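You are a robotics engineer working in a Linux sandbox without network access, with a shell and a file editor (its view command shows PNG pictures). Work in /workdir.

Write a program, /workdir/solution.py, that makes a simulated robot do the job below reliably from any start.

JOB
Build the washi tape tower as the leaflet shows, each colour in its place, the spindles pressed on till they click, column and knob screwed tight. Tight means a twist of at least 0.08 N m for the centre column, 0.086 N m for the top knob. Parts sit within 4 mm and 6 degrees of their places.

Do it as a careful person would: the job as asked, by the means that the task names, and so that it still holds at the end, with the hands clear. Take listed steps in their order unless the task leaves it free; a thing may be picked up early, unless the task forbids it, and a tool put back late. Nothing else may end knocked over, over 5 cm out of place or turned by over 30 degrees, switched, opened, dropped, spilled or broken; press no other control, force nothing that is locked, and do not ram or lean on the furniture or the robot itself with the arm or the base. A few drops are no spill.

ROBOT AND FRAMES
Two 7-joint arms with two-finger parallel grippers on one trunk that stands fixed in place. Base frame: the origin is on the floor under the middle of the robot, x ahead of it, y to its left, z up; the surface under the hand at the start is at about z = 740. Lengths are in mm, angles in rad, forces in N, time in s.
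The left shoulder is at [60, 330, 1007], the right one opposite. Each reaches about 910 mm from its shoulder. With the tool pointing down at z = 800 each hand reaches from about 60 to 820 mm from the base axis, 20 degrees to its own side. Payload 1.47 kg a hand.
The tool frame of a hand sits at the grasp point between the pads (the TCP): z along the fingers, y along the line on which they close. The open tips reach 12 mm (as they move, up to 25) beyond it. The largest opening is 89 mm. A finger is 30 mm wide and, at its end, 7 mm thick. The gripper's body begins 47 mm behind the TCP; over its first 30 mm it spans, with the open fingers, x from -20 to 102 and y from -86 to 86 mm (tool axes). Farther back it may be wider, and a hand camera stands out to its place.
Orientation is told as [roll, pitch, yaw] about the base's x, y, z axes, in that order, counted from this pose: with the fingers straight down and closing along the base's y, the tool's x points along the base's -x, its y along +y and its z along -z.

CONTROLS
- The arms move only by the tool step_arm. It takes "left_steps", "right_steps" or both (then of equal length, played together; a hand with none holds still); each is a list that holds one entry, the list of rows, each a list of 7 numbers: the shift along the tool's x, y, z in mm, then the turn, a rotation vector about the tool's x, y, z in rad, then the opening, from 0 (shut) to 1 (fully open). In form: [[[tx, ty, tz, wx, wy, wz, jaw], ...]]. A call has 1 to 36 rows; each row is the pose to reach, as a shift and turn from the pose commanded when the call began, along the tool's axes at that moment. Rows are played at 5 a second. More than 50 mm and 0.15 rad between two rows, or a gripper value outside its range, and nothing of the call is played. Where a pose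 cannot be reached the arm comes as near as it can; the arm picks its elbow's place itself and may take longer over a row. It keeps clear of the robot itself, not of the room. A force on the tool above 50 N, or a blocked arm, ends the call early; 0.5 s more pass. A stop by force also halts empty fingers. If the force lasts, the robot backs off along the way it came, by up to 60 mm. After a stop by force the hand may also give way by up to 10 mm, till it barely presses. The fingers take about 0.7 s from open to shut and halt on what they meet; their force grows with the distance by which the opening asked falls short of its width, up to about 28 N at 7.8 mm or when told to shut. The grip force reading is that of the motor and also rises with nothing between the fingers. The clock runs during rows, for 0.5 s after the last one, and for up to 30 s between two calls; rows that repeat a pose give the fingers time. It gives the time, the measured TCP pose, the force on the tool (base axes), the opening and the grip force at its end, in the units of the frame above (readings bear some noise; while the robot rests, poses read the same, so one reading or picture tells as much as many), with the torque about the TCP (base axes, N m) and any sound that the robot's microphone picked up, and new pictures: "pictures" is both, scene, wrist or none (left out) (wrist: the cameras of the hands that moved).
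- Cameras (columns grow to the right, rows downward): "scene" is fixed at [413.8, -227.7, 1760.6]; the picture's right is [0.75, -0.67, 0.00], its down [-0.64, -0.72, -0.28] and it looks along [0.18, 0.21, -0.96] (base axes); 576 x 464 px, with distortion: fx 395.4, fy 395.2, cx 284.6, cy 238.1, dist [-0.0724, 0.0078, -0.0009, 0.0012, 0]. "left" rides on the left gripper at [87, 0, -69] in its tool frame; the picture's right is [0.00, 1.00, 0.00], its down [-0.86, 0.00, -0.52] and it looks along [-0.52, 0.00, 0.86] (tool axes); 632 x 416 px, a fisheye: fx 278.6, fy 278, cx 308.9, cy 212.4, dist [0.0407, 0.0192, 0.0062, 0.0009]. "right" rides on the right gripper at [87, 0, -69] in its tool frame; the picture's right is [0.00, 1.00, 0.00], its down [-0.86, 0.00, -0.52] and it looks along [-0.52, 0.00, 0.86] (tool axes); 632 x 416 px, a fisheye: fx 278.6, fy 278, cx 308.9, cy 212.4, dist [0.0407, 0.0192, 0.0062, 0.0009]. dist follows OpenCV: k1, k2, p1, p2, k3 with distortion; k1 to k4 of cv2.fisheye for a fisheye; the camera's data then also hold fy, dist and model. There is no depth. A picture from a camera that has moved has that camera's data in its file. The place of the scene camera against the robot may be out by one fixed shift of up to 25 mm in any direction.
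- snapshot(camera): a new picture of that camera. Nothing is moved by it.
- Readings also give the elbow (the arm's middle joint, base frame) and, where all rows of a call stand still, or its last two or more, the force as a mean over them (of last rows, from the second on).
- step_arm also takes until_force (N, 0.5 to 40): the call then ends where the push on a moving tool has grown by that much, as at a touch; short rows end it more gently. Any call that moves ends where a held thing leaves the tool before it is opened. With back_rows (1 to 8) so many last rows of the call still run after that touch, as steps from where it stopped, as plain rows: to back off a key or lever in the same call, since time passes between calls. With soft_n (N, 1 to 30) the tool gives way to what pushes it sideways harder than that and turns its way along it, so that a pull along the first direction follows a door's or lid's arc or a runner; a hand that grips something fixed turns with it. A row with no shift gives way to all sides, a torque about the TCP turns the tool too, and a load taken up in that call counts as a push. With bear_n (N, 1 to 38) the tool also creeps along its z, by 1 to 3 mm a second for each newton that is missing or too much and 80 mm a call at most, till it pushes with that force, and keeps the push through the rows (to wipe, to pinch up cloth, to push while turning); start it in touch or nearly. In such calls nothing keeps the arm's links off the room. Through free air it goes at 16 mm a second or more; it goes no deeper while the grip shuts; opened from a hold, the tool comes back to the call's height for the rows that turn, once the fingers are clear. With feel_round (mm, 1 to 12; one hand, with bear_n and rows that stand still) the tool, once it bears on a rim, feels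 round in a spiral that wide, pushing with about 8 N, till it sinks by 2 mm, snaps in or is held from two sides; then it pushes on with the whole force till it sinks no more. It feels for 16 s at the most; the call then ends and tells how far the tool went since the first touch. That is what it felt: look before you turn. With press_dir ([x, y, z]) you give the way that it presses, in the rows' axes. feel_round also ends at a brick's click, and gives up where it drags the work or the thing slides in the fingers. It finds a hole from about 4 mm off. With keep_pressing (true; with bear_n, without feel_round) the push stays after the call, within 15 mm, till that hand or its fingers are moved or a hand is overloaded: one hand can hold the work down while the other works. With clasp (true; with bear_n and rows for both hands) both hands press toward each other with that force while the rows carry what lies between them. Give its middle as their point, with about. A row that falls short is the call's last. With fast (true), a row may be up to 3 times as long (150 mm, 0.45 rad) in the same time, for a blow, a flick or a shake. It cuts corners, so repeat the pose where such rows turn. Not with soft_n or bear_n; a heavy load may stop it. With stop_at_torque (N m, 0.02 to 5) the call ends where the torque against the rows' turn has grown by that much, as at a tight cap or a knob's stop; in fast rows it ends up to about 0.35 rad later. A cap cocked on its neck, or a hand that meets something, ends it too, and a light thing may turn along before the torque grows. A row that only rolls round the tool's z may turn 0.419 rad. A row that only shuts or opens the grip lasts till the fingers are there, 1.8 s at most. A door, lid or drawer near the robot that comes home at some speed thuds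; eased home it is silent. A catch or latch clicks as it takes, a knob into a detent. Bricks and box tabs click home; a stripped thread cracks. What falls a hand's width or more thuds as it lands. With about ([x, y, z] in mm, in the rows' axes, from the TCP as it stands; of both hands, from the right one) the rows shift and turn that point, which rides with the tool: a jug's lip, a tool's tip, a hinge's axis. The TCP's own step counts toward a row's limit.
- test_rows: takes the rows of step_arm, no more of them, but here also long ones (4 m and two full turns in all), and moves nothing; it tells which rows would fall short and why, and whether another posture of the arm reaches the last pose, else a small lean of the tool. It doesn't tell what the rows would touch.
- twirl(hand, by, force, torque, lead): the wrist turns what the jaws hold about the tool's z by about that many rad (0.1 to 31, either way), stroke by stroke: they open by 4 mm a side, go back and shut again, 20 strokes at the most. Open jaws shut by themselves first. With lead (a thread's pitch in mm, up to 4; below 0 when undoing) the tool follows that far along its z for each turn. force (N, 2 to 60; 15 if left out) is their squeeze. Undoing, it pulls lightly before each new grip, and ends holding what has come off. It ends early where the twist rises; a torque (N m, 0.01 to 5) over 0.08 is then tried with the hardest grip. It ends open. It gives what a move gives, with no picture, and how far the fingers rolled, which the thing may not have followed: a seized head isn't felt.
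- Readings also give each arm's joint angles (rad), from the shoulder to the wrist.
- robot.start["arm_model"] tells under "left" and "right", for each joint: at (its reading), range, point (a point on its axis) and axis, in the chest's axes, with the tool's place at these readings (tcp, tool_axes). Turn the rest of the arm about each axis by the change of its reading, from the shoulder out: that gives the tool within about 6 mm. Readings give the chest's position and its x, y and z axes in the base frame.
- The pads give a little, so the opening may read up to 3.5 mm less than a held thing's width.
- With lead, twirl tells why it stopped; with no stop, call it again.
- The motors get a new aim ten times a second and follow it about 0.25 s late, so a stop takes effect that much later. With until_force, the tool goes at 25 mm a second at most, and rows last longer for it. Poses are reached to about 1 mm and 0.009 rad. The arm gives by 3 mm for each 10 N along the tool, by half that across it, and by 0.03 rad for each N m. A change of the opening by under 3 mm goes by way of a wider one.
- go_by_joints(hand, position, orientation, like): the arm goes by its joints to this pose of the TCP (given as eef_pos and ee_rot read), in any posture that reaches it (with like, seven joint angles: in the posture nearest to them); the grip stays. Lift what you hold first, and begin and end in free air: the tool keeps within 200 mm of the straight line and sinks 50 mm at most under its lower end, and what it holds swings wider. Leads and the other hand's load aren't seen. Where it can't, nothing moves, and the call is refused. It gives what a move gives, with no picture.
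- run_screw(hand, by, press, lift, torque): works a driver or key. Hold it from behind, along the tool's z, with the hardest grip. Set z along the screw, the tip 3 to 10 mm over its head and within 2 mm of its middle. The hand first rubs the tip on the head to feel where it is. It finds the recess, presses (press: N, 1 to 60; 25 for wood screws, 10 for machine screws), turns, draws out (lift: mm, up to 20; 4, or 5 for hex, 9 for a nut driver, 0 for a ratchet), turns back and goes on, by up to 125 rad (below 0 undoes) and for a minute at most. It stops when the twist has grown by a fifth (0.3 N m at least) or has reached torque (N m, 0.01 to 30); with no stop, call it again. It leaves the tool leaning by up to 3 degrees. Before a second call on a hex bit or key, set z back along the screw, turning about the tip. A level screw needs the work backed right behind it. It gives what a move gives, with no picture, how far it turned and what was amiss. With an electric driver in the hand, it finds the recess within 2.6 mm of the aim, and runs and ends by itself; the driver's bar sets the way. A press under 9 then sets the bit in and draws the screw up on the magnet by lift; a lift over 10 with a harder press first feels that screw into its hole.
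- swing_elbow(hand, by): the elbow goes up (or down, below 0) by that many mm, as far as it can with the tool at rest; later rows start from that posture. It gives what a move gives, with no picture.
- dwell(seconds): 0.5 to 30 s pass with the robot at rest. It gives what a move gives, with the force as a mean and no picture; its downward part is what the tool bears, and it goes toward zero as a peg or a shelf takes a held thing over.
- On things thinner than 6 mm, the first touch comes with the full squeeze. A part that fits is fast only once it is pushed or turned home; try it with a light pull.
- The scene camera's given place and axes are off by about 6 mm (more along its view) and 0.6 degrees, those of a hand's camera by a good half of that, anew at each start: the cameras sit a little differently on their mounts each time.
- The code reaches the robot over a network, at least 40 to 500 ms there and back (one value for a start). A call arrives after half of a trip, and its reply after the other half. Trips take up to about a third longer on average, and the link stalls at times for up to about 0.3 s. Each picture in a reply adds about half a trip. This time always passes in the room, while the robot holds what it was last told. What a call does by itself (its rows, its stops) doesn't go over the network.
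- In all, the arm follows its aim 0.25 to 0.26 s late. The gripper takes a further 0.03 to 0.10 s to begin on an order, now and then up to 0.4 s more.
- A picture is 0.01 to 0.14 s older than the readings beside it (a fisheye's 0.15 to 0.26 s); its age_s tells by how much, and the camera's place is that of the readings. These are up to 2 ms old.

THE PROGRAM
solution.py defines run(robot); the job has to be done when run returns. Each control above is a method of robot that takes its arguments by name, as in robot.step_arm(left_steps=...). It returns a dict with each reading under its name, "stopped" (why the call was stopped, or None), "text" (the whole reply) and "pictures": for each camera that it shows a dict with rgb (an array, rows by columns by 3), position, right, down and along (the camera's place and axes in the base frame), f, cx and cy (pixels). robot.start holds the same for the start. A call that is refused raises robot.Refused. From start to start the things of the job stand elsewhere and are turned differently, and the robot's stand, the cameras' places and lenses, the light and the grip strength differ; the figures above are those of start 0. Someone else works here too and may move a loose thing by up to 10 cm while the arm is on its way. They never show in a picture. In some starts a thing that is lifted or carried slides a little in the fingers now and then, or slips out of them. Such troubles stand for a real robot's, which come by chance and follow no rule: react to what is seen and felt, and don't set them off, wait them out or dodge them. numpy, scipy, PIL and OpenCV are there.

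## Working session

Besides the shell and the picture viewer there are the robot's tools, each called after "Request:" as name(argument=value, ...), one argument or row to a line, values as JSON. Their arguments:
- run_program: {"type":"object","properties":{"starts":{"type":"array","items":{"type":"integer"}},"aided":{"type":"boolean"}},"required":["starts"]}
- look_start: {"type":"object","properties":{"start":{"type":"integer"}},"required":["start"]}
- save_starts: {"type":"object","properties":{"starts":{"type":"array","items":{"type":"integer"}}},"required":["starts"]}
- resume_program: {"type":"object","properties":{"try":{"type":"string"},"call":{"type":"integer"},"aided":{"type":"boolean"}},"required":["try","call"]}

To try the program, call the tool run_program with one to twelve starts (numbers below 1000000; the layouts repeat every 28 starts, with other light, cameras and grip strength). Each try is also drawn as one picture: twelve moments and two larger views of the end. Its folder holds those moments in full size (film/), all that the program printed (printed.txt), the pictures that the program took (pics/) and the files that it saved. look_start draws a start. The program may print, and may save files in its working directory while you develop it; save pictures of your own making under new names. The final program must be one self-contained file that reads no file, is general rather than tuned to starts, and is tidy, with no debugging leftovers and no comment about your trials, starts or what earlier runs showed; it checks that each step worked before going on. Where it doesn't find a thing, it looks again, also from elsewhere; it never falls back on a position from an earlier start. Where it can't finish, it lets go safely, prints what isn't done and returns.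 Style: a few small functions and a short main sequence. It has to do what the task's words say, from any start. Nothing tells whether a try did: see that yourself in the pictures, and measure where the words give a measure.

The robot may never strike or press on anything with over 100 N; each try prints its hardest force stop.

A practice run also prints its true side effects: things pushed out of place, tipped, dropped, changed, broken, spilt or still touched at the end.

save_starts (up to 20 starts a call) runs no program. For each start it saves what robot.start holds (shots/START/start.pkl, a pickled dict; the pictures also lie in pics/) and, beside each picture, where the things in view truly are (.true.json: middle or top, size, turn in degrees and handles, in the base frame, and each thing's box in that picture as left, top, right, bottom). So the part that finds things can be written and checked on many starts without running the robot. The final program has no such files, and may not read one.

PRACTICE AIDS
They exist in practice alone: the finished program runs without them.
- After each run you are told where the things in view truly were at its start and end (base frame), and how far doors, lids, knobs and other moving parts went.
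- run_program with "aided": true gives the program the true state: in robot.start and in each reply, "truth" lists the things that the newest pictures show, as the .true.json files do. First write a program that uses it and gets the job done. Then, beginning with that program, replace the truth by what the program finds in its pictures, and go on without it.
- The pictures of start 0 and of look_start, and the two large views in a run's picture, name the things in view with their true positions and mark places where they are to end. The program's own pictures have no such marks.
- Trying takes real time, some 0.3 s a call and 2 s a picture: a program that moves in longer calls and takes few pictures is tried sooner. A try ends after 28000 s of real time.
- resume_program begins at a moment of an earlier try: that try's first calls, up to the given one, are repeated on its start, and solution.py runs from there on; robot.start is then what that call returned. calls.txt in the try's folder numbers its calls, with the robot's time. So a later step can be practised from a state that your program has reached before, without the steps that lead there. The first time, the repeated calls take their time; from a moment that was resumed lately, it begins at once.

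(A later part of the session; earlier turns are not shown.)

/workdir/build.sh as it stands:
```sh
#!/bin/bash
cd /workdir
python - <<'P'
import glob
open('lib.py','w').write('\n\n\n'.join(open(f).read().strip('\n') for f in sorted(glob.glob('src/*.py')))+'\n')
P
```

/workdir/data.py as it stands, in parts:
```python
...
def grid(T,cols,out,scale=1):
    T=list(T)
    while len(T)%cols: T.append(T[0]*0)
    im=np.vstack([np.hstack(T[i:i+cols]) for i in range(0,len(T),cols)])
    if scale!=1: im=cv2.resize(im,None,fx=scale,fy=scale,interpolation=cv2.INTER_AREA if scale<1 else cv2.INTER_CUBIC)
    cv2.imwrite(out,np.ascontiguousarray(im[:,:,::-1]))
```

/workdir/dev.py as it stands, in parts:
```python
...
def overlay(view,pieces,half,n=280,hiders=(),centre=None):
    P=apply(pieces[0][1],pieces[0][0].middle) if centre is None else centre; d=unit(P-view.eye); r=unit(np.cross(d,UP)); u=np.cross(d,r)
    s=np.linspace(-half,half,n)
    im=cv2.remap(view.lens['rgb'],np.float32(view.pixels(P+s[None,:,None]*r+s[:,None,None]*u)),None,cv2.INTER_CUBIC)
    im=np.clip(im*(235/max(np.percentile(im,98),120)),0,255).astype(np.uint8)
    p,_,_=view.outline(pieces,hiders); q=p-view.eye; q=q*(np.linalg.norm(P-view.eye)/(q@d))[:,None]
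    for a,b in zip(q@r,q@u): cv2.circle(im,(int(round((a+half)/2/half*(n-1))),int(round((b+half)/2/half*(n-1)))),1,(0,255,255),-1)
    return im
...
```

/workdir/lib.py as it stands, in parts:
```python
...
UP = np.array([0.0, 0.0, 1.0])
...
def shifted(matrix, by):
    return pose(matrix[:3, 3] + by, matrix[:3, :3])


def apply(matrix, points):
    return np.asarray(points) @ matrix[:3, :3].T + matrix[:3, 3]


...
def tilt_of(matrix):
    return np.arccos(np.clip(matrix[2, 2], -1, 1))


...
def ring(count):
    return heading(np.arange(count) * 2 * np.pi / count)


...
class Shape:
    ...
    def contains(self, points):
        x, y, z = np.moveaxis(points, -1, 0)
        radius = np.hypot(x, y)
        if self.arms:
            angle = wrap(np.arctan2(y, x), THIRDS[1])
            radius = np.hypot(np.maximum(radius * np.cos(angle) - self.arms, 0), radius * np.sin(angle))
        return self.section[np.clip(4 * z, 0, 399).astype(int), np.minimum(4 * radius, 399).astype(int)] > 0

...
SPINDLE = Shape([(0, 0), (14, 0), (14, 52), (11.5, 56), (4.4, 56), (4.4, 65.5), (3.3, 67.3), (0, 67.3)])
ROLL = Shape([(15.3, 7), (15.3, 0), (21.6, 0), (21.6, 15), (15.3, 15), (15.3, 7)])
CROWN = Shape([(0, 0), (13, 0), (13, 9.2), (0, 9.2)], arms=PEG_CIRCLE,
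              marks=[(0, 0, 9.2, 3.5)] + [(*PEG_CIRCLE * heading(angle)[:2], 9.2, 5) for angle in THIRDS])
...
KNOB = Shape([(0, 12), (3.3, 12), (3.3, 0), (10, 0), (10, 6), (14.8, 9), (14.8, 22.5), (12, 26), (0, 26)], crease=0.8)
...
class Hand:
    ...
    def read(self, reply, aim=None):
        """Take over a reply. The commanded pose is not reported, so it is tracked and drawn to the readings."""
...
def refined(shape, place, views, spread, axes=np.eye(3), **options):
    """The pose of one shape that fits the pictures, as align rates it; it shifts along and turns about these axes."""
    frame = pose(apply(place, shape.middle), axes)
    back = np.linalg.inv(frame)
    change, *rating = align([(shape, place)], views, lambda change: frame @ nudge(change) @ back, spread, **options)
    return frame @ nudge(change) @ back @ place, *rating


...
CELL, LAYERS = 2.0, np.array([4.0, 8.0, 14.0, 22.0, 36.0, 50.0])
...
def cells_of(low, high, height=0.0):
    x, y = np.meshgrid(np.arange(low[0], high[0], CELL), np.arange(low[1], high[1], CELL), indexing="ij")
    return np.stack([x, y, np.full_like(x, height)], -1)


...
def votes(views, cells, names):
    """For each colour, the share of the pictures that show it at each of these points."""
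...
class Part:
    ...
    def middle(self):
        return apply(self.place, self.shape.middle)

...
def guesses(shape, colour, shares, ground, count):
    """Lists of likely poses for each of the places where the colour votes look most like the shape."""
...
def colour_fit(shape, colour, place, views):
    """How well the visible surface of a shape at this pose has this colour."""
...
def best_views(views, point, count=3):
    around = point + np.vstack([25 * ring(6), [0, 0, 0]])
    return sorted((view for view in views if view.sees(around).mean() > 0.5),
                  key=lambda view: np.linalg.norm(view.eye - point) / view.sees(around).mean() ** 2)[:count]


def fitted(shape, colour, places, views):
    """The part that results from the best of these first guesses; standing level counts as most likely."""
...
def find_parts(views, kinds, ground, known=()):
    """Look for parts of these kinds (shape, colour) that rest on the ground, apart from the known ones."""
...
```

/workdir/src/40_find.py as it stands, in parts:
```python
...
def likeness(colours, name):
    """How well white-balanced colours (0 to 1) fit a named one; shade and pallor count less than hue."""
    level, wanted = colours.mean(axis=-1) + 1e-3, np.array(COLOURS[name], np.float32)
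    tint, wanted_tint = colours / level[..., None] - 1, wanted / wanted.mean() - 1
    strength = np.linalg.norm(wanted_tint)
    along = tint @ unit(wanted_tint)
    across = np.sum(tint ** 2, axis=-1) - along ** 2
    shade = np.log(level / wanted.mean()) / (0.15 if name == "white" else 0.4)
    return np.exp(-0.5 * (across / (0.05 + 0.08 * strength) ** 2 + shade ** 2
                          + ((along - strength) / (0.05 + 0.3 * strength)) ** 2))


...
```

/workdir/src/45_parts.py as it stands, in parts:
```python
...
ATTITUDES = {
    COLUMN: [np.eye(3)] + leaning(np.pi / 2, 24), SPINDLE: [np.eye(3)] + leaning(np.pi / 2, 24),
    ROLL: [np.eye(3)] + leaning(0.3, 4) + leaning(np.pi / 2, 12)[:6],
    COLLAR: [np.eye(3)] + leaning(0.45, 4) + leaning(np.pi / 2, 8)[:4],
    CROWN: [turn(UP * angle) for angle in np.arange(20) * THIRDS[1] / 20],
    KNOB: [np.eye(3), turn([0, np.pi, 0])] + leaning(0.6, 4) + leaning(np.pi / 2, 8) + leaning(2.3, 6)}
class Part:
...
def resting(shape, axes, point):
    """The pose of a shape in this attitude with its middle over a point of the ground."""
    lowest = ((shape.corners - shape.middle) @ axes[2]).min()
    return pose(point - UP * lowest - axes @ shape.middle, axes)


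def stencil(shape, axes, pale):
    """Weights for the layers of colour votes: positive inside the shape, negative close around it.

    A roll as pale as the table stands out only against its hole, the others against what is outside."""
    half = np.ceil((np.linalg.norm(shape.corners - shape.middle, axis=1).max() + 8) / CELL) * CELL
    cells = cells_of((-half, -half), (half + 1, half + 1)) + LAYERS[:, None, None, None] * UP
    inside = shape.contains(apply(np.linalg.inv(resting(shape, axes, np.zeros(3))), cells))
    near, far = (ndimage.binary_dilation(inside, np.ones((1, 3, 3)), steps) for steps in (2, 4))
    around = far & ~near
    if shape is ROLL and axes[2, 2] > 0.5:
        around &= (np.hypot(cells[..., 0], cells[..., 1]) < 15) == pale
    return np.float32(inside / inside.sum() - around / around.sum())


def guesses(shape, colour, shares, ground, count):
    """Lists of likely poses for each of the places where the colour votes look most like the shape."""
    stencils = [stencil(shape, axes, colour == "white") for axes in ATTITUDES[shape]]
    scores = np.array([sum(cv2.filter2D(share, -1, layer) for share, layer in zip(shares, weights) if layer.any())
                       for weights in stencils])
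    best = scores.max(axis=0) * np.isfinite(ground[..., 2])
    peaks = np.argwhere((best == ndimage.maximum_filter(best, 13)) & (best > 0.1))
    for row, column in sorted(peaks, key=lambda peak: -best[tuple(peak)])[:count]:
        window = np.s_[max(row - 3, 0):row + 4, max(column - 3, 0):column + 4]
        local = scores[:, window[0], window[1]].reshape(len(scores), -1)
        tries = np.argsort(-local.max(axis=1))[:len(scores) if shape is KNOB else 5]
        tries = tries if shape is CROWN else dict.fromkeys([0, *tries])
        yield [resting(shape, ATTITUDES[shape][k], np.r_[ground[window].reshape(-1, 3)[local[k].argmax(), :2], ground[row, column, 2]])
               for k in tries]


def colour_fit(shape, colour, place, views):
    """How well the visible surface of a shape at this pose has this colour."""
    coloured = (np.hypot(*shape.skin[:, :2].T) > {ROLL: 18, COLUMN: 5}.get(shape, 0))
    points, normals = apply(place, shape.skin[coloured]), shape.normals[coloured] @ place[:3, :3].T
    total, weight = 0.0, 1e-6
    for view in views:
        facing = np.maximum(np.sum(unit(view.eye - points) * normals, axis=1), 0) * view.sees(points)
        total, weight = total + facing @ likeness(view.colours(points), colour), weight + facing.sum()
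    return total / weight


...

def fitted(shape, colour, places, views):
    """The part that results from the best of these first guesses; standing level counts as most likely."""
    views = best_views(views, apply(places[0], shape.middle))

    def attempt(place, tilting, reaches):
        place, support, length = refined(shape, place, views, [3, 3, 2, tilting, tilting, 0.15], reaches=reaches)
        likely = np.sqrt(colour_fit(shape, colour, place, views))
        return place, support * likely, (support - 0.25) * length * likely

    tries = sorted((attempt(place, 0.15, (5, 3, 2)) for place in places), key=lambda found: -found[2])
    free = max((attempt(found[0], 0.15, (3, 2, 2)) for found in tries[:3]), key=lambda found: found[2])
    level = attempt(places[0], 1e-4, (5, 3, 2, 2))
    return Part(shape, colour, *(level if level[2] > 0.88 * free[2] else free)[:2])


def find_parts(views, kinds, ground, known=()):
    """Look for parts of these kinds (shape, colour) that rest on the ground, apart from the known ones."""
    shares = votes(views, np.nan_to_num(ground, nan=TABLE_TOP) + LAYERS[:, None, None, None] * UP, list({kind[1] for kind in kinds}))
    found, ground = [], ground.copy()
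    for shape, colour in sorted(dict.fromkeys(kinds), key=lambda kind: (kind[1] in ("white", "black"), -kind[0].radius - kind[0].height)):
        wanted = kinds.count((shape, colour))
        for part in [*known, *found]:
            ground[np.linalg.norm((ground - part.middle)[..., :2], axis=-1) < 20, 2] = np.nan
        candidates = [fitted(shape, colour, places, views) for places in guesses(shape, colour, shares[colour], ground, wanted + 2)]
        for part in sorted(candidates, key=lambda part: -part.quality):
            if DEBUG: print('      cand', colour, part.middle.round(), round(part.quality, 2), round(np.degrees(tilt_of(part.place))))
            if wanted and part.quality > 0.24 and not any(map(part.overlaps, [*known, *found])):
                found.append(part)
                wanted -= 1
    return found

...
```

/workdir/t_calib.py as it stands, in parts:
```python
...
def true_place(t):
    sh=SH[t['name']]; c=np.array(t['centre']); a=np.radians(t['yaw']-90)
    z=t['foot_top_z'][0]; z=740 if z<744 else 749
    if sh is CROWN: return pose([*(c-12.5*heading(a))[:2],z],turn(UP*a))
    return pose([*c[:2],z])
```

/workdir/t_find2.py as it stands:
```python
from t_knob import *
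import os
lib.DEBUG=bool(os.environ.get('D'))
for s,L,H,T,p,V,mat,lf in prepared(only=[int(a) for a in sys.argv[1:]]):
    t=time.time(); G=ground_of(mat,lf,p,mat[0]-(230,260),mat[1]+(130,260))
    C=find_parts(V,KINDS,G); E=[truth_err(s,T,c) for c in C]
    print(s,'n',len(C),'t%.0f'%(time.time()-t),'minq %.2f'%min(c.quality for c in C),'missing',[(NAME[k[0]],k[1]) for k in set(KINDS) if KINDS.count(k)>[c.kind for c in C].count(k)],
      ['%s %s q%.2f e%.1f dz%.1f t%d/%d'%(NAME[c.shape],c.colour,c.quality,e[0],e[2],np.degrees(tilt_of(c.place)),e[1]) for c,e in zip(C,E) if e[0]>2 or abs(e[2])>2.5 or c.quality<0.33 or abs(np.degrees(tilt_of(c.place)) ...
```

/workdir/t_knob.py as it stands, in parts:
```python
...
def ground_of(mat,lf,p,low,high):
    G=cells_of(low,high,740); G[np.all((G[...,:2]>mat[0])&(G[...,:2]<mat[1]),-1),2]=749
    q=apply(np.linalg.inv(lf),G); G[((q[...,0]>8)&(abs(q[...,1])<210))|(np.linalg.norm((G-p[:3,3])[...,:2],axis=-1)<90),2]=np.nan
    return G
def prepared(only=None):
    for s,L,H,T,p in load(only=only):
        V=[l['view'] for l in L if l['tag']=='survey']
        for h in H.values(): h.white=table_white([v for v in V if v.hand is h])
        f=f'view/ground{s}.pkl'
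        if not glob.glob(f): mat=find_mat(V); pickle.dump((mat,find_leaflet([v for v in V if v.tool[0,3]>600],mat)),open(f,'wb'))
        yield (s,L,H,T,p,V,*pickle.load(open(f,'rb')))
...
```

```bash
cd /workdir && cat > t_dbg.py <<'E'
from t_knob import *
I=[]
for s,L,H,T,p,V,mat,lf in prepared(only=[1,10,23,24,2,8]):
    G=ground_of(mat,lf,p,mat[0]-(230,260),mat[1]+(130,260))
    if s in(23,24):
        R=[t for t in T if 'roll' in t['name']]
        t=max(R,key=lambda t:colour_fit(ROLL,'white',true_place(t),best_views(V,np.array(t['centre']))))
        sh=votes(V,np.nan_to_num(G,nan=740)+LAYERS[:,None,None,None]*UP,['white'])['white']
        print(s,'true',t['centre'],[ (apply(g[0],ROLL.middle).round().tolist()) for g in guesses(ROLL,'white',sh,G,12)], fitted(ROLL,'white',[true_place(t)],V).quality)
        cv2.imwrite(f'view/w{s}.png',np.uint8(sh[2][::-1,::-1]*255))
        I+=[overlay(v,[(ROLL,true_place(t))],50) for v in best_views(V,np.array(t['centre']))]
    if s in(1,10,23):
        C=find_parts(V,[(SPINDLE,'light wood')]*3,G); c=min(C,key=lambda c:c.quality)
        t=min([t for t in T if 'spindle' in t['name']],key=lambda t:np.linalg.norm(c.middle-t['centre']))
        f=fitted(SPINDLE,'light wood',[true_place(t)],V); print(s,t['centre'],c.middle.round(1),c.quality,f.middle.round(1),f.quality)
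        I+=[overlay(v,[(SPINDLE,c.place)],50) for v in best_views(V,c.middle)]
grid(I,6,'view/a.png',0.9)
E
python t_dbg.py
```

```text
1 [373.0, -165.0, 774.0] [ 369.3 -169.2  772.9] 0.3410235716001695 [ 372.7 -164.9  773.3] 0.6871130597884721
10 [412.0, -231.0, 774.0] [ 408.6 -236.2  768.8] 0.34413747102284337 [ 411.6 -230.1  774.5] 0.6650045645613358
23 true [322.0, 167.0, 747.0] [[415.0, -91.0, 748.0], [361.0, 491.0, 748.0], [697.0, 321.0, 748.0], [721.0, 323.0, 748.0], [285.0, 481.0, 748.0], [317.0, 175.0, 748.0], [407.0, 83.0, 748.0], [555.0, 293.0, 748.0], [811.0, 231.0, 748.0], [251.0, 491.0, 748.0], [331.0, 485.0, 748.0], [817.0, -223.0, 748.0]] 0.4155542252034363
23 [447.0, -217.0, 774.0] [ 445.  -220.9  772.9] 0.3617459406964888 [ 447.  -216.4  773.9] 0.7144767259623588
24 true [616.0, 223.0, 756.0] [[791.0, -327.0, 748.0], [281.0, 599.0, 748.0], [699.0, -333.0, 748.0], [361.0, 497.0, 748.0], [615.0, 225.0, 756.0], [333.0, 559.0, 748.0], [503.0, 383.0, 748.0], [729.0, 441.0, 748.0], [841.0, 425.0, 748.0], [831.0, 411.0, 748.0], [861.0, 419.0, 748.0], [743.0, 407.0, 748.0]] 0.43731457779472915
```

View /workdir/view/a.png

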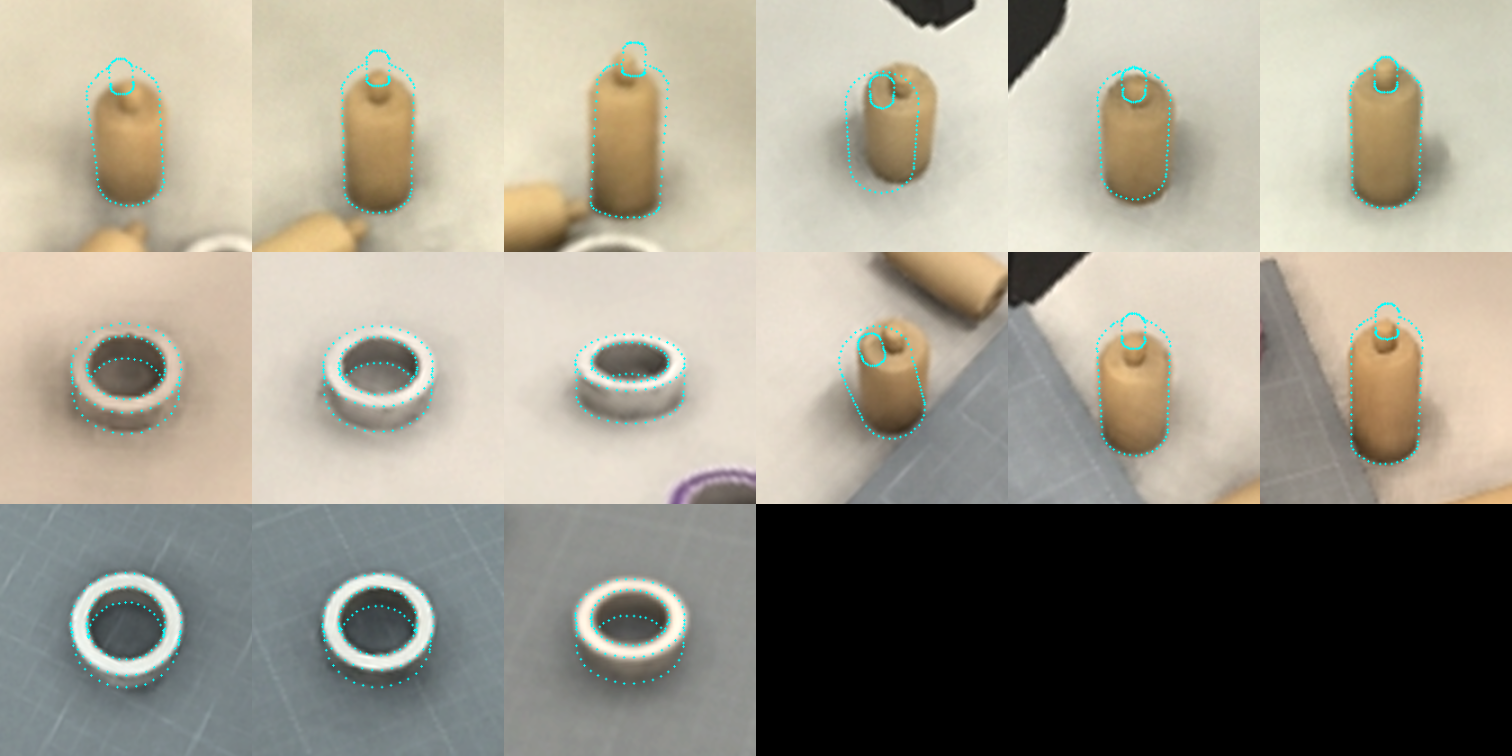

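```bash
cd /workdir && python - <<'E'
s=open('src/40_find.py').read()
s=s.replace('''    shade = np.log(level / wanted.mean()) / (0.15 if name == "white" else 0.4)
    return np.exp(-0.5 * (across / (0.05 + 0.08 * strength) ** 2 + shade ** 2
''','''    shade = np.log(level / wanted.mean())
    shade = 4 * np.maximum(-shade, 0) if name == "white" else (shade / 0.4) ** 2
    return np.exp(-0.5 * (across / (0.05 + 0.08 * strength) ** 2 + shade
''')
open('src/40_find.py','w').write(s)
s=open('src/45_parts.py').read()
i=s.index('def fitted'); j=s.index('def find_parts')
s=s[:i]+'''def fitted(shape, colour, places, views):
    """The part that results from the best of these first guesses; the first counts as the most likely attitude."""
    views = best_views(views, apply(places[0], shape.middle))

    def attempt(place, free, reaches):
        spread = [3, 3, 2, 0.15, 0.15, 0.15] if free else [3, 3, 0.1, 1e-4, 1e-4, 0.15]
        place, support, length = refined(shape, place, views, spread, reaches=reaches)
        likely = np.sqrt(colour_fit(shape, colour, place, views))
        return (support - 0.25) * length * likely, place, support * likely

    def best(starts, free, reaches):
        return sorted((attempt(place, free, reaches) for place in starts), key=lambda found: -found[0])

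    level = best([shifted(places[0], offset) for offset in [0 * UP, *5 * ring(4)]], False, (6, 4, 2, 2))[0]
    rough = best([level[1], *places[1:]], True, (5, 3, 2))
    free = best([found[1] for found in rough[:3]], True, (3, 2, 2))[0]
    return Part(shape, colour, *(level if level[0] > 0.88 * free[0] else free)[1:])


'''+s[j:]
s=s.replace("guesses(shape, colour, shares[colour], ground, wanted + 2)","guesses(shape, colour, shares[colour], ground, wanted + 3)")
s=s.replace("(best > 0.1))","(best > max(0.08, 0.4 * best.max())))")
open('src/45_parts.py','w').write(s)
E
./build.sh
(OMP_NUM_THREADS=1 python t_find2.py 1 2 4 5 6 8 > /tmp/a.txt 2>&1 &  OMP_NUM_THREADS=1 python t_find2.py 9 10 12 19 21 23 24 > /tmp/b.txt 2>&1; wait; cat /tmp/a.txt /tmp/b.txt); D=1 python t_find2.py 23 24 | grep -i "white\|black"
```

```text
1 n 16 t20 minq 0.38 missing [] []
2 n 16 t20 minq 0.37 missing [] ['knob dark wood q0.52 e0.7 dz0.0 t11/0']
4 n 16 t18 minq 0.50 missing [] ['knob dark wood q0.53 e7.1 dz0.0 t122/0']
5 n 16 t21 minq 0.40 missing [] []
6 n 16 t19 minq 0.44 missing [] ['knob dark wood q0.50 e0.9 dz0.0 t127/0']
8 n 16 t17 minq 0.38 missing [] ['crown dark wood q0.62 e1.2 dz2.7 t0/0']
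9 n 16 t18 minq 0.47 missing [] ['knob dark wood q0.53 e1.5 dz0.0 t179/0']
10 n 16 t19 minq 0.49 missing [] []
12 n 16 t20 minq 0.41 missing [] ['roll green q0.44 e0.5 dz-2.7 t16/20']
19 n 15 t19 minq 0.46 missing [('roll', 'white')] []
21 n 16 t21 minq 0.45 missing [] []
23 n 16 t21 minq 0.38 missing [] ['knob dark wood q0.38 e2.1 dz0.0 t78/0']
24 n 16 t18 minq 0.40 missing [] ['knob dark wood q0.51 e2.2 dz0.0 t1/0']
      cand white [322. 168. 747.] 0.54 0
      cand white [ 588. -411.  753.] 0.15 17
      cand white [363. 489. 754.] 0.02 17
      cand white [285. 481. 748.] 0.0 0
      cand black [510. -41. 756.] 0.55 0
      cand white [616. 223. 756.] 0.57 0
      cand white [ 703. -324.  746.] 0.16 5
      cand white [ 787. -327.  755.] 0.13 9
      cand white [281. 599. 748.] 0.0 0
      cand black [736. 429. 748.] 0.52 0
```

```bash
cd /workdir && D=1 python t_find2.py 19 | grep -i "white\|black"; cat > t_dbg.py <<'E'
from t_knob import *
I=[]
for s,L,H,T,p,V,mat,lf in prepared(only=[19,24,23]):
    G=ground_of(mat,lf,p,mat[0]-(230,260),mat[1]+(130,260))
    R=[t for t in T if 'roll' in t['name']]
    t=max(R,key=lambda t:colour_fit(ROLL,'white',true_place(t),best_views(V,np.array(t['centre']))))
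    sh=votes(V,np.nan_to_num(G,nan=740)+LAYERS[:,None,None,None]*UP,['white'])['white']
    print(s,'true',t,[ (apply(g[0],ROLL.middle).round().tolist()) for g in guesses(ROLL,'white',sh,G,12)], fitted(ROLL,'white',[true_place(t)],V).quality)
    I.append(np.uint8(np.repeat(sh[2][::-1,::-1,None],3,2)*255))
grid(I,3,'view/a.png',0.9)
E
python t_dbg.py
```

```text
      cand white [360. 519. 748.] 0.02 0
      cand white [337. 591. 748.] 0.0 0
      cand white [363. 539. 748.] 0.0 0
      cand white [287. 505. 748.] 0.0 0
      cand black [648. 363. 753.] 0.46 20
      cand black [468. 182. 763.] 0.16 95
      cand black [460. 166. 757.] 0.14 7
      cand black [ 589. -203.  762.] 0.09 26
19 n 15 t19 minq 0.46 missing [('roll', 'white')] []
19 true {'name': 'new washi roll', 'centre': [463.0, 173.0, 756.0], 'size': [44.0, 44.0, 15.0], 'yaw': -69.0, 'tilt': 0, 'foot_top_z': [749.0, 764.0]} [[471.0, 437.0, 748.0], [365.0, 519.0, 748.0], [337.0, 591.0, 748.0], [363.0, 539.0, 748.0], [495.0, 441.0, 748.0], [287.0, 505.0, 748.0], [459.0, 181.0, 748.0], [429.0, 347.0, 748.0], [415.0, -43.0, 748.0], [415.0, 39.0, 748.0], [485.0, 409.0, 748.0], [451.0, 359.0, 748.0]] 0.6172824243990881
23 true {'name': 'new washi roll', 'centre': [322.0, 167.0, 747.0], 'size': [44.0, 44.0, 15.0], 'yaw': 23.0, 'tilt': 0, 'foot_top_z': [740.0, 755.0]} [[415.0, -91.0, 748.0], [317.0, 173.0, 748.0], [699.0, 325.0, 748.0], [593.0, -413.0, 748.0], [721.0, 325.0, 748.0], [361.0, 491.0, 748.0], [285.0, 481.0, 748.0], [509.0, -449.0, 748.0], [521.0, -359.0, 748.0], [407.0, 83.0, 748.0], [435.0, -37.0, 748.0], [553.0, 289.0, 748.0]] 0.5424923001027812
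24 true {'name': 'new washi roll', 'centre': [616.0, 223.0, 756.0], 'size': [44.0, 44.0, 15.0], 'yaw': -118.0, 'tilt': 0, 'foot_top_z': [749.0, 764.0]} [[615.0, 225.0, 756.0], [789.0, -325.0, 748.0], [699.0, -329.0, 748.0], [281.0, 599.0, 748.0], [361.0, 497.0, 748.0], [503.0, 385.0, 748.0], [333.0, 559.0, 748.0], [469.0, 53.0, 748.0], [649.0, 387.0, 748.0], [527.0, 387.0, 748.0], [625.0, 387.0, 748.0], [831.0, 405.0, 748.0]] 0.5750177506804278
```

View /workdir/view/a.png

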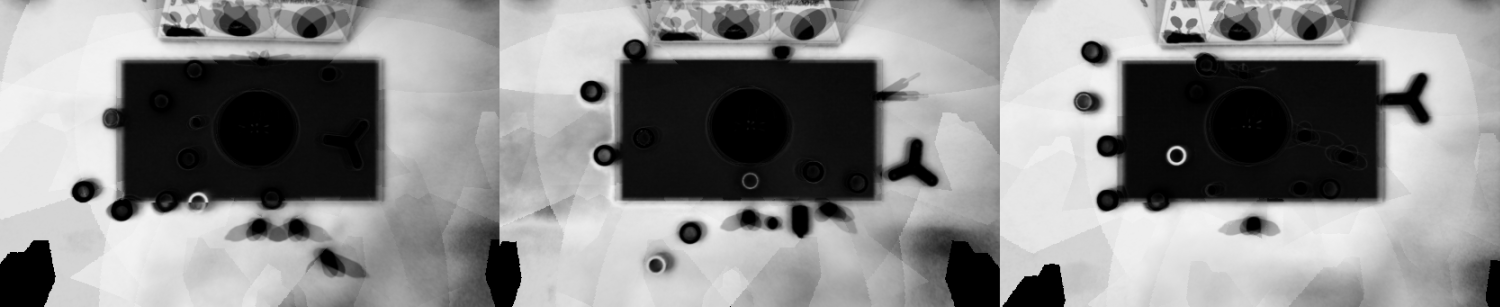

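```bash
cd /workdir && python - <<'E'
s=open('src/45_parts.py').read()
i=s.index('def stencil'); j=s.index('def colour_fit')
s=s[:i]+'''def stencil(shape, axes, pale):
    """Weights for the layers of colour votes: positive inside the shape, negative close around it.

    Of a part as pale as the table only the top stands out."""
    half = np.ceil((np.linalg.norm(shape.corners - shape.middle, axis=1).max() + 8) / CELL) * CELL
    cells = cells_of((-half, -half), (half + 1, half + 1)) + LAYERS[:, None, None, None] * UP
    inside = shape.contains(apply(np.linalg.inv(resting(shape, axes, np.zeros(3))), cells))
    inside &= cells[..., 2] > 10 * pale
    near, far = (ndimage.binary_dilation(inside, np.ones((1, 3, 3)), steps) for steps in (2 - pale, 4 - pale))
    around = far & ~near
    return np.float32(inside / inside.sum() - around / around.sum())


def guesses(shape, colour, shares, ground, count):
    """Lists of likely poses for each of the places where the colour votes look most like the shape."""
    attitudes = ATTITUDES[shape]
    scores = np.array([sum(cv2.filter2D(share, -1, layer) for share, layer in zip(shares, weights) if layer.any())
                       for weights in (stencil(shape, axes, colour == "white") for axes in attitudes)])
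    best = scores.max(axis=0) * np.isfinite(ground[..., 2])
    peaks = np.argwhere((best == ndimage.maximum_filter(best, 13)) & (best > max(0.08, 0.3 * best.max())))
    for row, column in sorted(peaks, key=lambda peak: -best[tuple(peak)])[:count]:
        window = np.s_[max(row - 3, 0):row + 4, max(column - 3, 0):column + 4]
        local, cells = scores[:, window[0], window[1]].reshape(len(scores), -1), ground[window].reshape(-1, 3)
        likely = np.argsort(-local.max(axis=1))[:len(scores) if shape is KNOB else 5]
        tries = [(likely[0] if shape is CROWN else 0, height) for height in np.unique(cells[np.isfinite(cells[:, 2]), 2])]
        tries += [(k, ground[row, column, 2]) for k in likely]
        yield [resting(shape, attitudes[k], np.r_[cells[local[k].argmax(), :2], height]) for k, height in dict.fromkeys(tries)]


'''+s[j:]
s=s.replace('''these first guesses; the first counts as the most likely attitude."""''','''these first guesses; standing level counts as most likely."""''')
s=s.replace('''    level = best([shifted(places[0], offset) for offset in [0 * UP, *5 * ring(4)]], False, (6, 4, 2, 2))[0]
    rough = best([level[1], *places[1:]], True, (5, 3, 2))
''','''    standing = [place for place in places if tilt_of(place) < 0.01][:2]
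    level = best([shifted(place, by) for place in standing for by in [0 * UP, *5 * ring(4)]], False, (6, 4, 2, 2))[0]
    rough = best([level[1], *places[1:]], True, (5, 3, 2))
''')
open('src/45_parts.py','w').write(s)
E
./build.sh
(OMP_NUM_THREADS=1 D=1 python t_find2.py 1 2 4 5 6 8 > /tmp/a.txt 2>&1 &  OMP_NUM_THREADS=1 D=1 python t_find2.py 9 10 12 19 21 23 24 > /tmp/b.txt 2>&1; wait; cat /tmp/a.txt /tmp/b.txt | grep -v cand;  cat /tmp/a.txt /tmp/b.txt | grep cand | awk '{q=$(NF-1); if (q>0.17 && q<0.38) print}')
```

```text
1 n 16 t21 minq 0.35 missing [] []
2 n 16 t19 minq 0.37 missing [] ['knob dark wood q0.52 e0.7 dz0.0 t11/0']
4 n 16 t20 minq 0.51 missing [] ['knob dark wood q0.53 e7.1 dz0.0 t122/0']
5 n 16 t22 minq 0.40 missing [] []
6 n 16 t23 minq 0.44 missing [] ['knob dark wood q0.50 e0.9 dz0.0 t127/0']
8 n 16 t20 minq 0.38 missing [] ['crown dark wood q0.62 e1.2 dz2.7 t0/0']
9 n 16 t18 minq 0.47 missing [] ['knob dark wood q0.53 e1.5 dz0.0 t179/0']
10 n 16 t19 minq 0.49 missing [] []
12 n 16 t23 minq 0.44 missing [] ['roll green q0.44 e0.5 dz-2.7 t16/20']
19 n 16 t23 minq 0.46 missing [] []
21 n 16 t23 minq 0.45 missing [] []
23 n 16 t21 minq 0.38 missing [] ['knob dark wood q0.38 e2.1 dz0.0 t78/0']
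24 n 16 t19 minq 0.40 missing [] ['knob dark wood q0.51 e2.2 dz0.0 t1/0']
      cand dark wood [ 785. -250.  779.] 0.22 1
      cand light wood [838. 116. 756.] 0.19 90
      cand dark wood [ 718. -249.  763.] 0.2 117
      cand dark wood [ 674. -188.  761.] 0.2 176
      cand dark wood [ 641. -264.  761.] 0.18 86
      cand white [787.  96. 762.] 0.37 76
      cand black [455. 225. 753.] 0.35 14
      cand dark wood [ 650. -341.  780.] 0.19 1
      cand light wood [842.  70. 751.] 0.24 91
      cand light wood [841.  92. 756.] 0.23 85
      cand dark wood [ 721. -201.  758.] 0.18 10
      cand brass [ 455. -288.  751.] 0.37 31
      cand brass [ 449. -387.  752.] 0.21 90
      cand white [787.  55. 762.] 0.36 76
      cand dark wood [ 714. -269.  760.] 0.2 96
      cand dark wood [ 726. -243.  757.] 0.19 87
      cand light wood [830.  97. 753.] 0.19 91
      cand dark wood [ 716. -262.  760.] 0.21 76
      cand dark wood [ 774. -210.  761.] 0.2 87
      cand dark wood [ 719. -257.  764.] 0.19 86
      cand brass [567. 219. 762.] 0.19 87
      cand dark wood [ 344. -287.  750.] 0.23 92
      cand dark wood [ 626. -423.  759.] 0.23 93
      cand light wood [841.  33. 754.] 0.24 83
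      cand light wood [839.  16. 757.] 0.24 87
      cand dark wood [ 623. -481.  754.] 0.25 84
      cand dark wood [ 602. -409.  764.] 0.25 94
      cand dark wood [ 683. -429.  761.] 0.22 174
      cand brass [ 505. -125.  761.] 0.22 100
      cand white [ 907. -336.  762.] 0.21 90
      cand dark wood [ 751. -251.  760.] 0.19 87
      cand light wood [832. 100. 756.] 0.21 85
      cand light wood [834. 127. 754.] 0.19 87
      cand dark wood [ 699. -281.  756.] 0.23 128
      cand dark wood [ 719. -200.  761.] 0.2 31
      cand dark wood [ 776. -260.  762.] 0.18 82
      cand dark wood [ 412. -358.  751.] 0.31 91
      cand dark wood [ 411. -330.  751.] 0.26 90
      cand dark wood [ 421. -299.  783.] 0.21 2
      cand dark wood [ 419. -385.  753.] 0.37 87
      cand dark wood [ 367. -342.  754.] 0.3 25
      cand dark wood [ 421. -303.  750.] 0.29 82
      cand white [788. -30. 762.] 0.37 76
      cand dark wood [ 785. -221.  758.] 0.2 92
      cand dark wood [ 736. -248.  757.] 0.19 98
      cand dark wood [ 814. -222.  759.] 0.19 95
      cand light wood [872. 115. 753.] 0.21 90
      cand light wood [875. 128. 753.] 0.18 89
      cand dark wood [ 813. -227.  760.] 0.21 93
      cand dark wood [ 737. -247.  760.] 0.21 83
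      cand dark wood [ 751. -167.  759.] 0.18 8
      cand brass [483. -30. 755.] 0.19 89
      cand light wood [887.  71. 753.] 0.2 87
      cand dark wood [ 568. -405.  757.] 0.25 83
      cand dark wood [ 788. -320.  766.] 0.21 88
      cand dark wood [ 790. -320.  758.] 0.21 4
      cand brass [742.  96. 761.] 0.19 85
      cand dark wood [ 783. -184.  783.] 0.37 2
      cand light wood [838. 218. 754.] 0.24 82
      cand light wood [838. 229. 755.] 0.22 98
      cand light wood [840. 205. 750.] 0.2 89
      cand dark wood [ 720. -102.  759.] 0.23 15
      cand dark wood [ 650. -142.  760.] 0.21 13
      cand brass [500. 399. 748.] 0.29 32
      cand dark wood [ 575. -166.  756.] 0.19 85
      cand light wood [842. 212. 753.] 0.24 90
      cand light wood [843.  64. 774.] 0.22 2
      cand light wood [842. 226. 752.] 0.2 93
      cand dark wood [ 598. -132.  762.] 0.21 79
      cand dark wood [ 631. -192.  760.] 0.2 86
      cand dark wood [ 552. -181.  760.] 0.19 92
      cand brass [444. 327. 749.] 0.31 40
      cand brass [461. 334. 760.] 0.22 38
      cand dark wood [ 808. -215.  746.] 0.37 98
      cand dark wood [ 805. -214.  753.] 0.26 74
      cand dark wood [ 651. -191.  762.] 0.22 76
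      cand white [787. 130. 761.] 0.35 76
      cand white [787. 105. 761.] 0.33 75
      cand dark wood [ 532. -425.  748.] 0.24 90
      cand dark wood [ 512. -442.  749.] 0.23 105
      cand light wood [835. -18. 774.] 0.22 0
      cand light wood [832. 134. 754.] 0.19 90
      cand dark wood [ 523. -363.  749.] 0.26 25
      cand dark wood [ 513. -444.  748.] 0.25 72
      cand dark wood [ 588. -413.  753.] 0.2 174
      cand brass [718. 295. 754.] 0.21 81
      cand white [787.  94. 761.] 0.36 76
      cand dark wood [ 725. -308.  753.] 0.21 87
      cand light wood [875. 229. 754.] 0.24 82
      cand light wood [878. 220. 753.] 0.23 95
      cand dark wood [ 742. -252.  751.] 0.22 96
      cand dark wood [ 779. -323.  749.] 0.21 96
      cand dark wood [ 702. -320.  757.] 0.18 118
      cand brass [523. 359. 752.] 0.3 84
```

```bash
cd /workdir && grep -h -n "twirl" runs/00[4-9]_start0/*.py runs/01[0-2]_start0/*.py 2>/dev/null | cut -c1-220 | sort -u | head; ls runs/009_start0 | head -20; grep -h -i "stopped\|heard\|torque asked" runs/00[3-9]_start0/printed.txt runs/01[0-2]_start0/printed.txt | cut -c1-260 | sed 's/p=\[[^]]*\] F=\[[^]]*\] w=[0-9.]*//' | sort | uniq -c | sort -rn | head -20; cat lib_base.py | head -60
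```

```text
33:        o=A.take(robot.twirl(hand='right',by=1.5,lead=1.0,torque=tq))
41:        o=A.take(robot.twirl(hand='right',by=15 if tq<0.2 else 1.0,lead=1.0,torque=tq))
45:        A.take(robot.twirl(hand='right',by=12,lead=1.0,torque=0.1),'twirl')
67:    print(sh(A.take(robot.twirl(hand='right',by=30,lead=1.0,torque=0.15))))
calls.txt
film
film.png
pics
printed.txt
solution.py
      3 8  STOP ['heard: snap']
      1 twirl t=126.0 p=[628.2, -42.6, 829.3] r=[-0.002, -0.026, 2.826] F=[0.4, -0.5, 0.2] M=[-0.06, -0.04, 0.01] w=26.6 g=0.1 stop=the twist at the wrist rose to the torque asked for ['fingers rolled: 0.0', 'strokes: 2', 'stopped: the twist at the wrist rose to the t
      1 twirl t=115.2 p=[628.2, -42.6, 829.3] r=[-0.003, -0.026, 2.836] F=[0.0, 0.0, -0.5] M=[0.02, -0.03, 0.05] w=26.6 g=0.1 stop=the twist at the wrist rose to the torque asked for ['fingers rolled: 0.017', 'strokes: 2', 'stopped: the twist at the wrist rose to the 
      1 twirl t=104.1 p=[628.2, -42.7, 829.3] r=[-0.005, -0.026, 2.866] F=[0.7, -0.3, 0.4] M=[-0.04, -0.01, 0.02] w=26.6 g=0.1 stop=the twist at the wrist rose to the torque asked for ['fingers rolled: 6.545', 'strokes: 5', 'stopped: the twist at the wrist rose to the
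      1 touch t=14.7 p=[631.9, -39.5, 832.4] r=[0.0, -0.002, -1.571] F=[0.4, -0.4, -0.2] M=[-0.01, 0.0, 0.01] w=17.7 g=27.9 stop=stopped in row 8 (right hand): the force on the tool changed by as much as was asked; the commanded pose now lies on the row's line, as far
      1 0.4 577.7 [-0.01, -0.011, 1.662]  STOP ['fingers rolled: 0.017', 'strokes: 2', 'stopped: the twist at the wrist rose to the torque asked for']
      1 0.3 566.1 [-0.012, -0.012, 1.869]  STOP ['fingers rolled: 0.035', 'strokes: 2', 'stopped: the twist at the wrist rose to the torque asked for']
      1 0.25 554.6 [-0.016, -0.01, 2.013]  STOP ['fingers rolled: 0.035', 'strokes: 2', 'stopped: the twist at the wrist rose to the torque asked for']
      1 0.2 542.9 [-0.019, -0.01, 2.162]  STOP ['fingers rolled: 0.017', 'strokes: 2', 'stopped: the twist at the wrist rose to the torque asked for']
      1 0.2 136.1 [0.0, -0.026, 2.67] ['chest axes: [[1.0, 0.0, 0.0], [0.0, 1.0, 0.0], [0.0, 0.0, 1.0]]', 'fingers rolled: 0.017', 'strokes: 2', 'stopped: the twist at the wrist rose to the torque asked for'] the twist at the wrist rose to the torque asked for
      1 0.16 125.2 [0.0, -0.026, 2.728] ['chest axes: [[1.0, 0.0, 0.0], [0.0, 1.0, 0.0], [0.0, 0.0, 1.0]]', 'fingers rolled: 0.035', 'strokes: 2', 'stopped: the twist at the wrist rose to the torque asked for'] the twist at the wrist rose to the torque asked for
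      1 0.15 531.5 [-0.023, -0.01, 2.285]  STOP ['fingers rolled: 3.002', 'strokes: 3', 'stopped: the twist at the wrist rose to the torque asked for']
      1 0.13 114.8 [-0.002, -0.026, 2.798] ['chest axes: [[1.0, 0.0, 0.0], [0.0, 1.0, 0.0], [0.0, 0.0, 1.0]]', 'fingers rolled: 0.035', 'strokes: 2', 'stopped: the twist at the wrist rose to the torque asked for'] the twist at the wrist rose to the torque asked for
import numpy as np, cv2, pickle
from scipy.spatial.transform import Rotation as Rot
R0=np.diag([-1.,1.,-1.])
def rpy2R(rpy): return Rot.from_euler('xyz',rpy).as_matrix()@R0
def R2rpy(R): return Rot.from_matrix(R@R0.T).as_euler('xyz')
def ori(yaw,tilt=0): return rpy2R([0,tilt,yaw])
def brief(o,side):
    ex=[l for l in o['text'].split('\n') if not l.startswith(('left_','right_','chest','time_s')) and 'joints allow' not in l]
    return f"t={o['time_s']} p={o[side+'_eef_pos']} r={o[side+'_ee_rot']} F={o[side+'_force']} M={o[side+'_moment']} w={o[side+'_width']} g={o[side+'_grasp_force']} stop={o['stopped']} {ex}"
def tru(o,name):
    return [(t['centre'],t['yaw'],t['tilt'],t['foot_top_z']) for t in o.get('truth',[]) if name in t['name']]
class Arm:
    def __init__(s,robot,side):
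        s.r=robot; s.side=side; s.take(robot.start); s.jaw=min(1,robot.start[side+'_width']/88.7)
        if robot.start[side+'_grasp_force']>5: s.jaw=0
    def take(s,o,tag=None):
        s.last=o; s.p=np.array(o[s.side+'_eef_pos'],float); s.R=rpy2R(o[s.side+'_ee_rot'])
        if tag: print(tag,brief(o,s.side))
        return o
    def go(s,p=None,R=None,w=None,step=45,astep=0.14,hold=0,pics='none',tag=None,**kw):
        d=np.zeros(3) if p is None else s.R.T@(np.array(p,float)-s.p)
        r=np.zeros(3) if R is None else Rot.from_matrix(s.R.T@R).as_rotvec()
        if w is not None: s.jaw=min(1,w/88.9)
        n=int(max(1,np.ceil(np.linalg.norm(d)/step),np.ceil(np.linalg.norm(r)/astep)))
        rows=[[*(d*k/n),*(r*k/n),s.jaw] for k in range(1,n+1)]
        rows+= [rows[-1]]*hold
        rows=[[float(x) for x in r] for r in rows]
        return s.take(s.r.step_arm(**{s.side+'_steps':[rows]},pictures=pics,**kw),tag)
    def up(s,dz,**kw): return s.go(s.p+[0,0,dz],**kw)
    def at(s,p,R=None,tol=0.5,**kw):
        p=np.array(p,float); s.go(p,R,**kw)
        for i in range(3):
            if np.linalg.norm((s.p-p)[:2])<tol: break
            s.go(s.p+0.7*(p-s.p))
def sh(o,side='right'):
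    ex=[l[:60] for l in o['text'].split('\n') if not l.startswith(('left_','right_','chest','time_s','stopped in')) and 'joints allow' not in l]
    return f"p={o[side+'_eef_pos']} F={o[side+'_force']} w={o[side+'_width']} {'STOP' if o['stopped'] else ''} {ex}"
```

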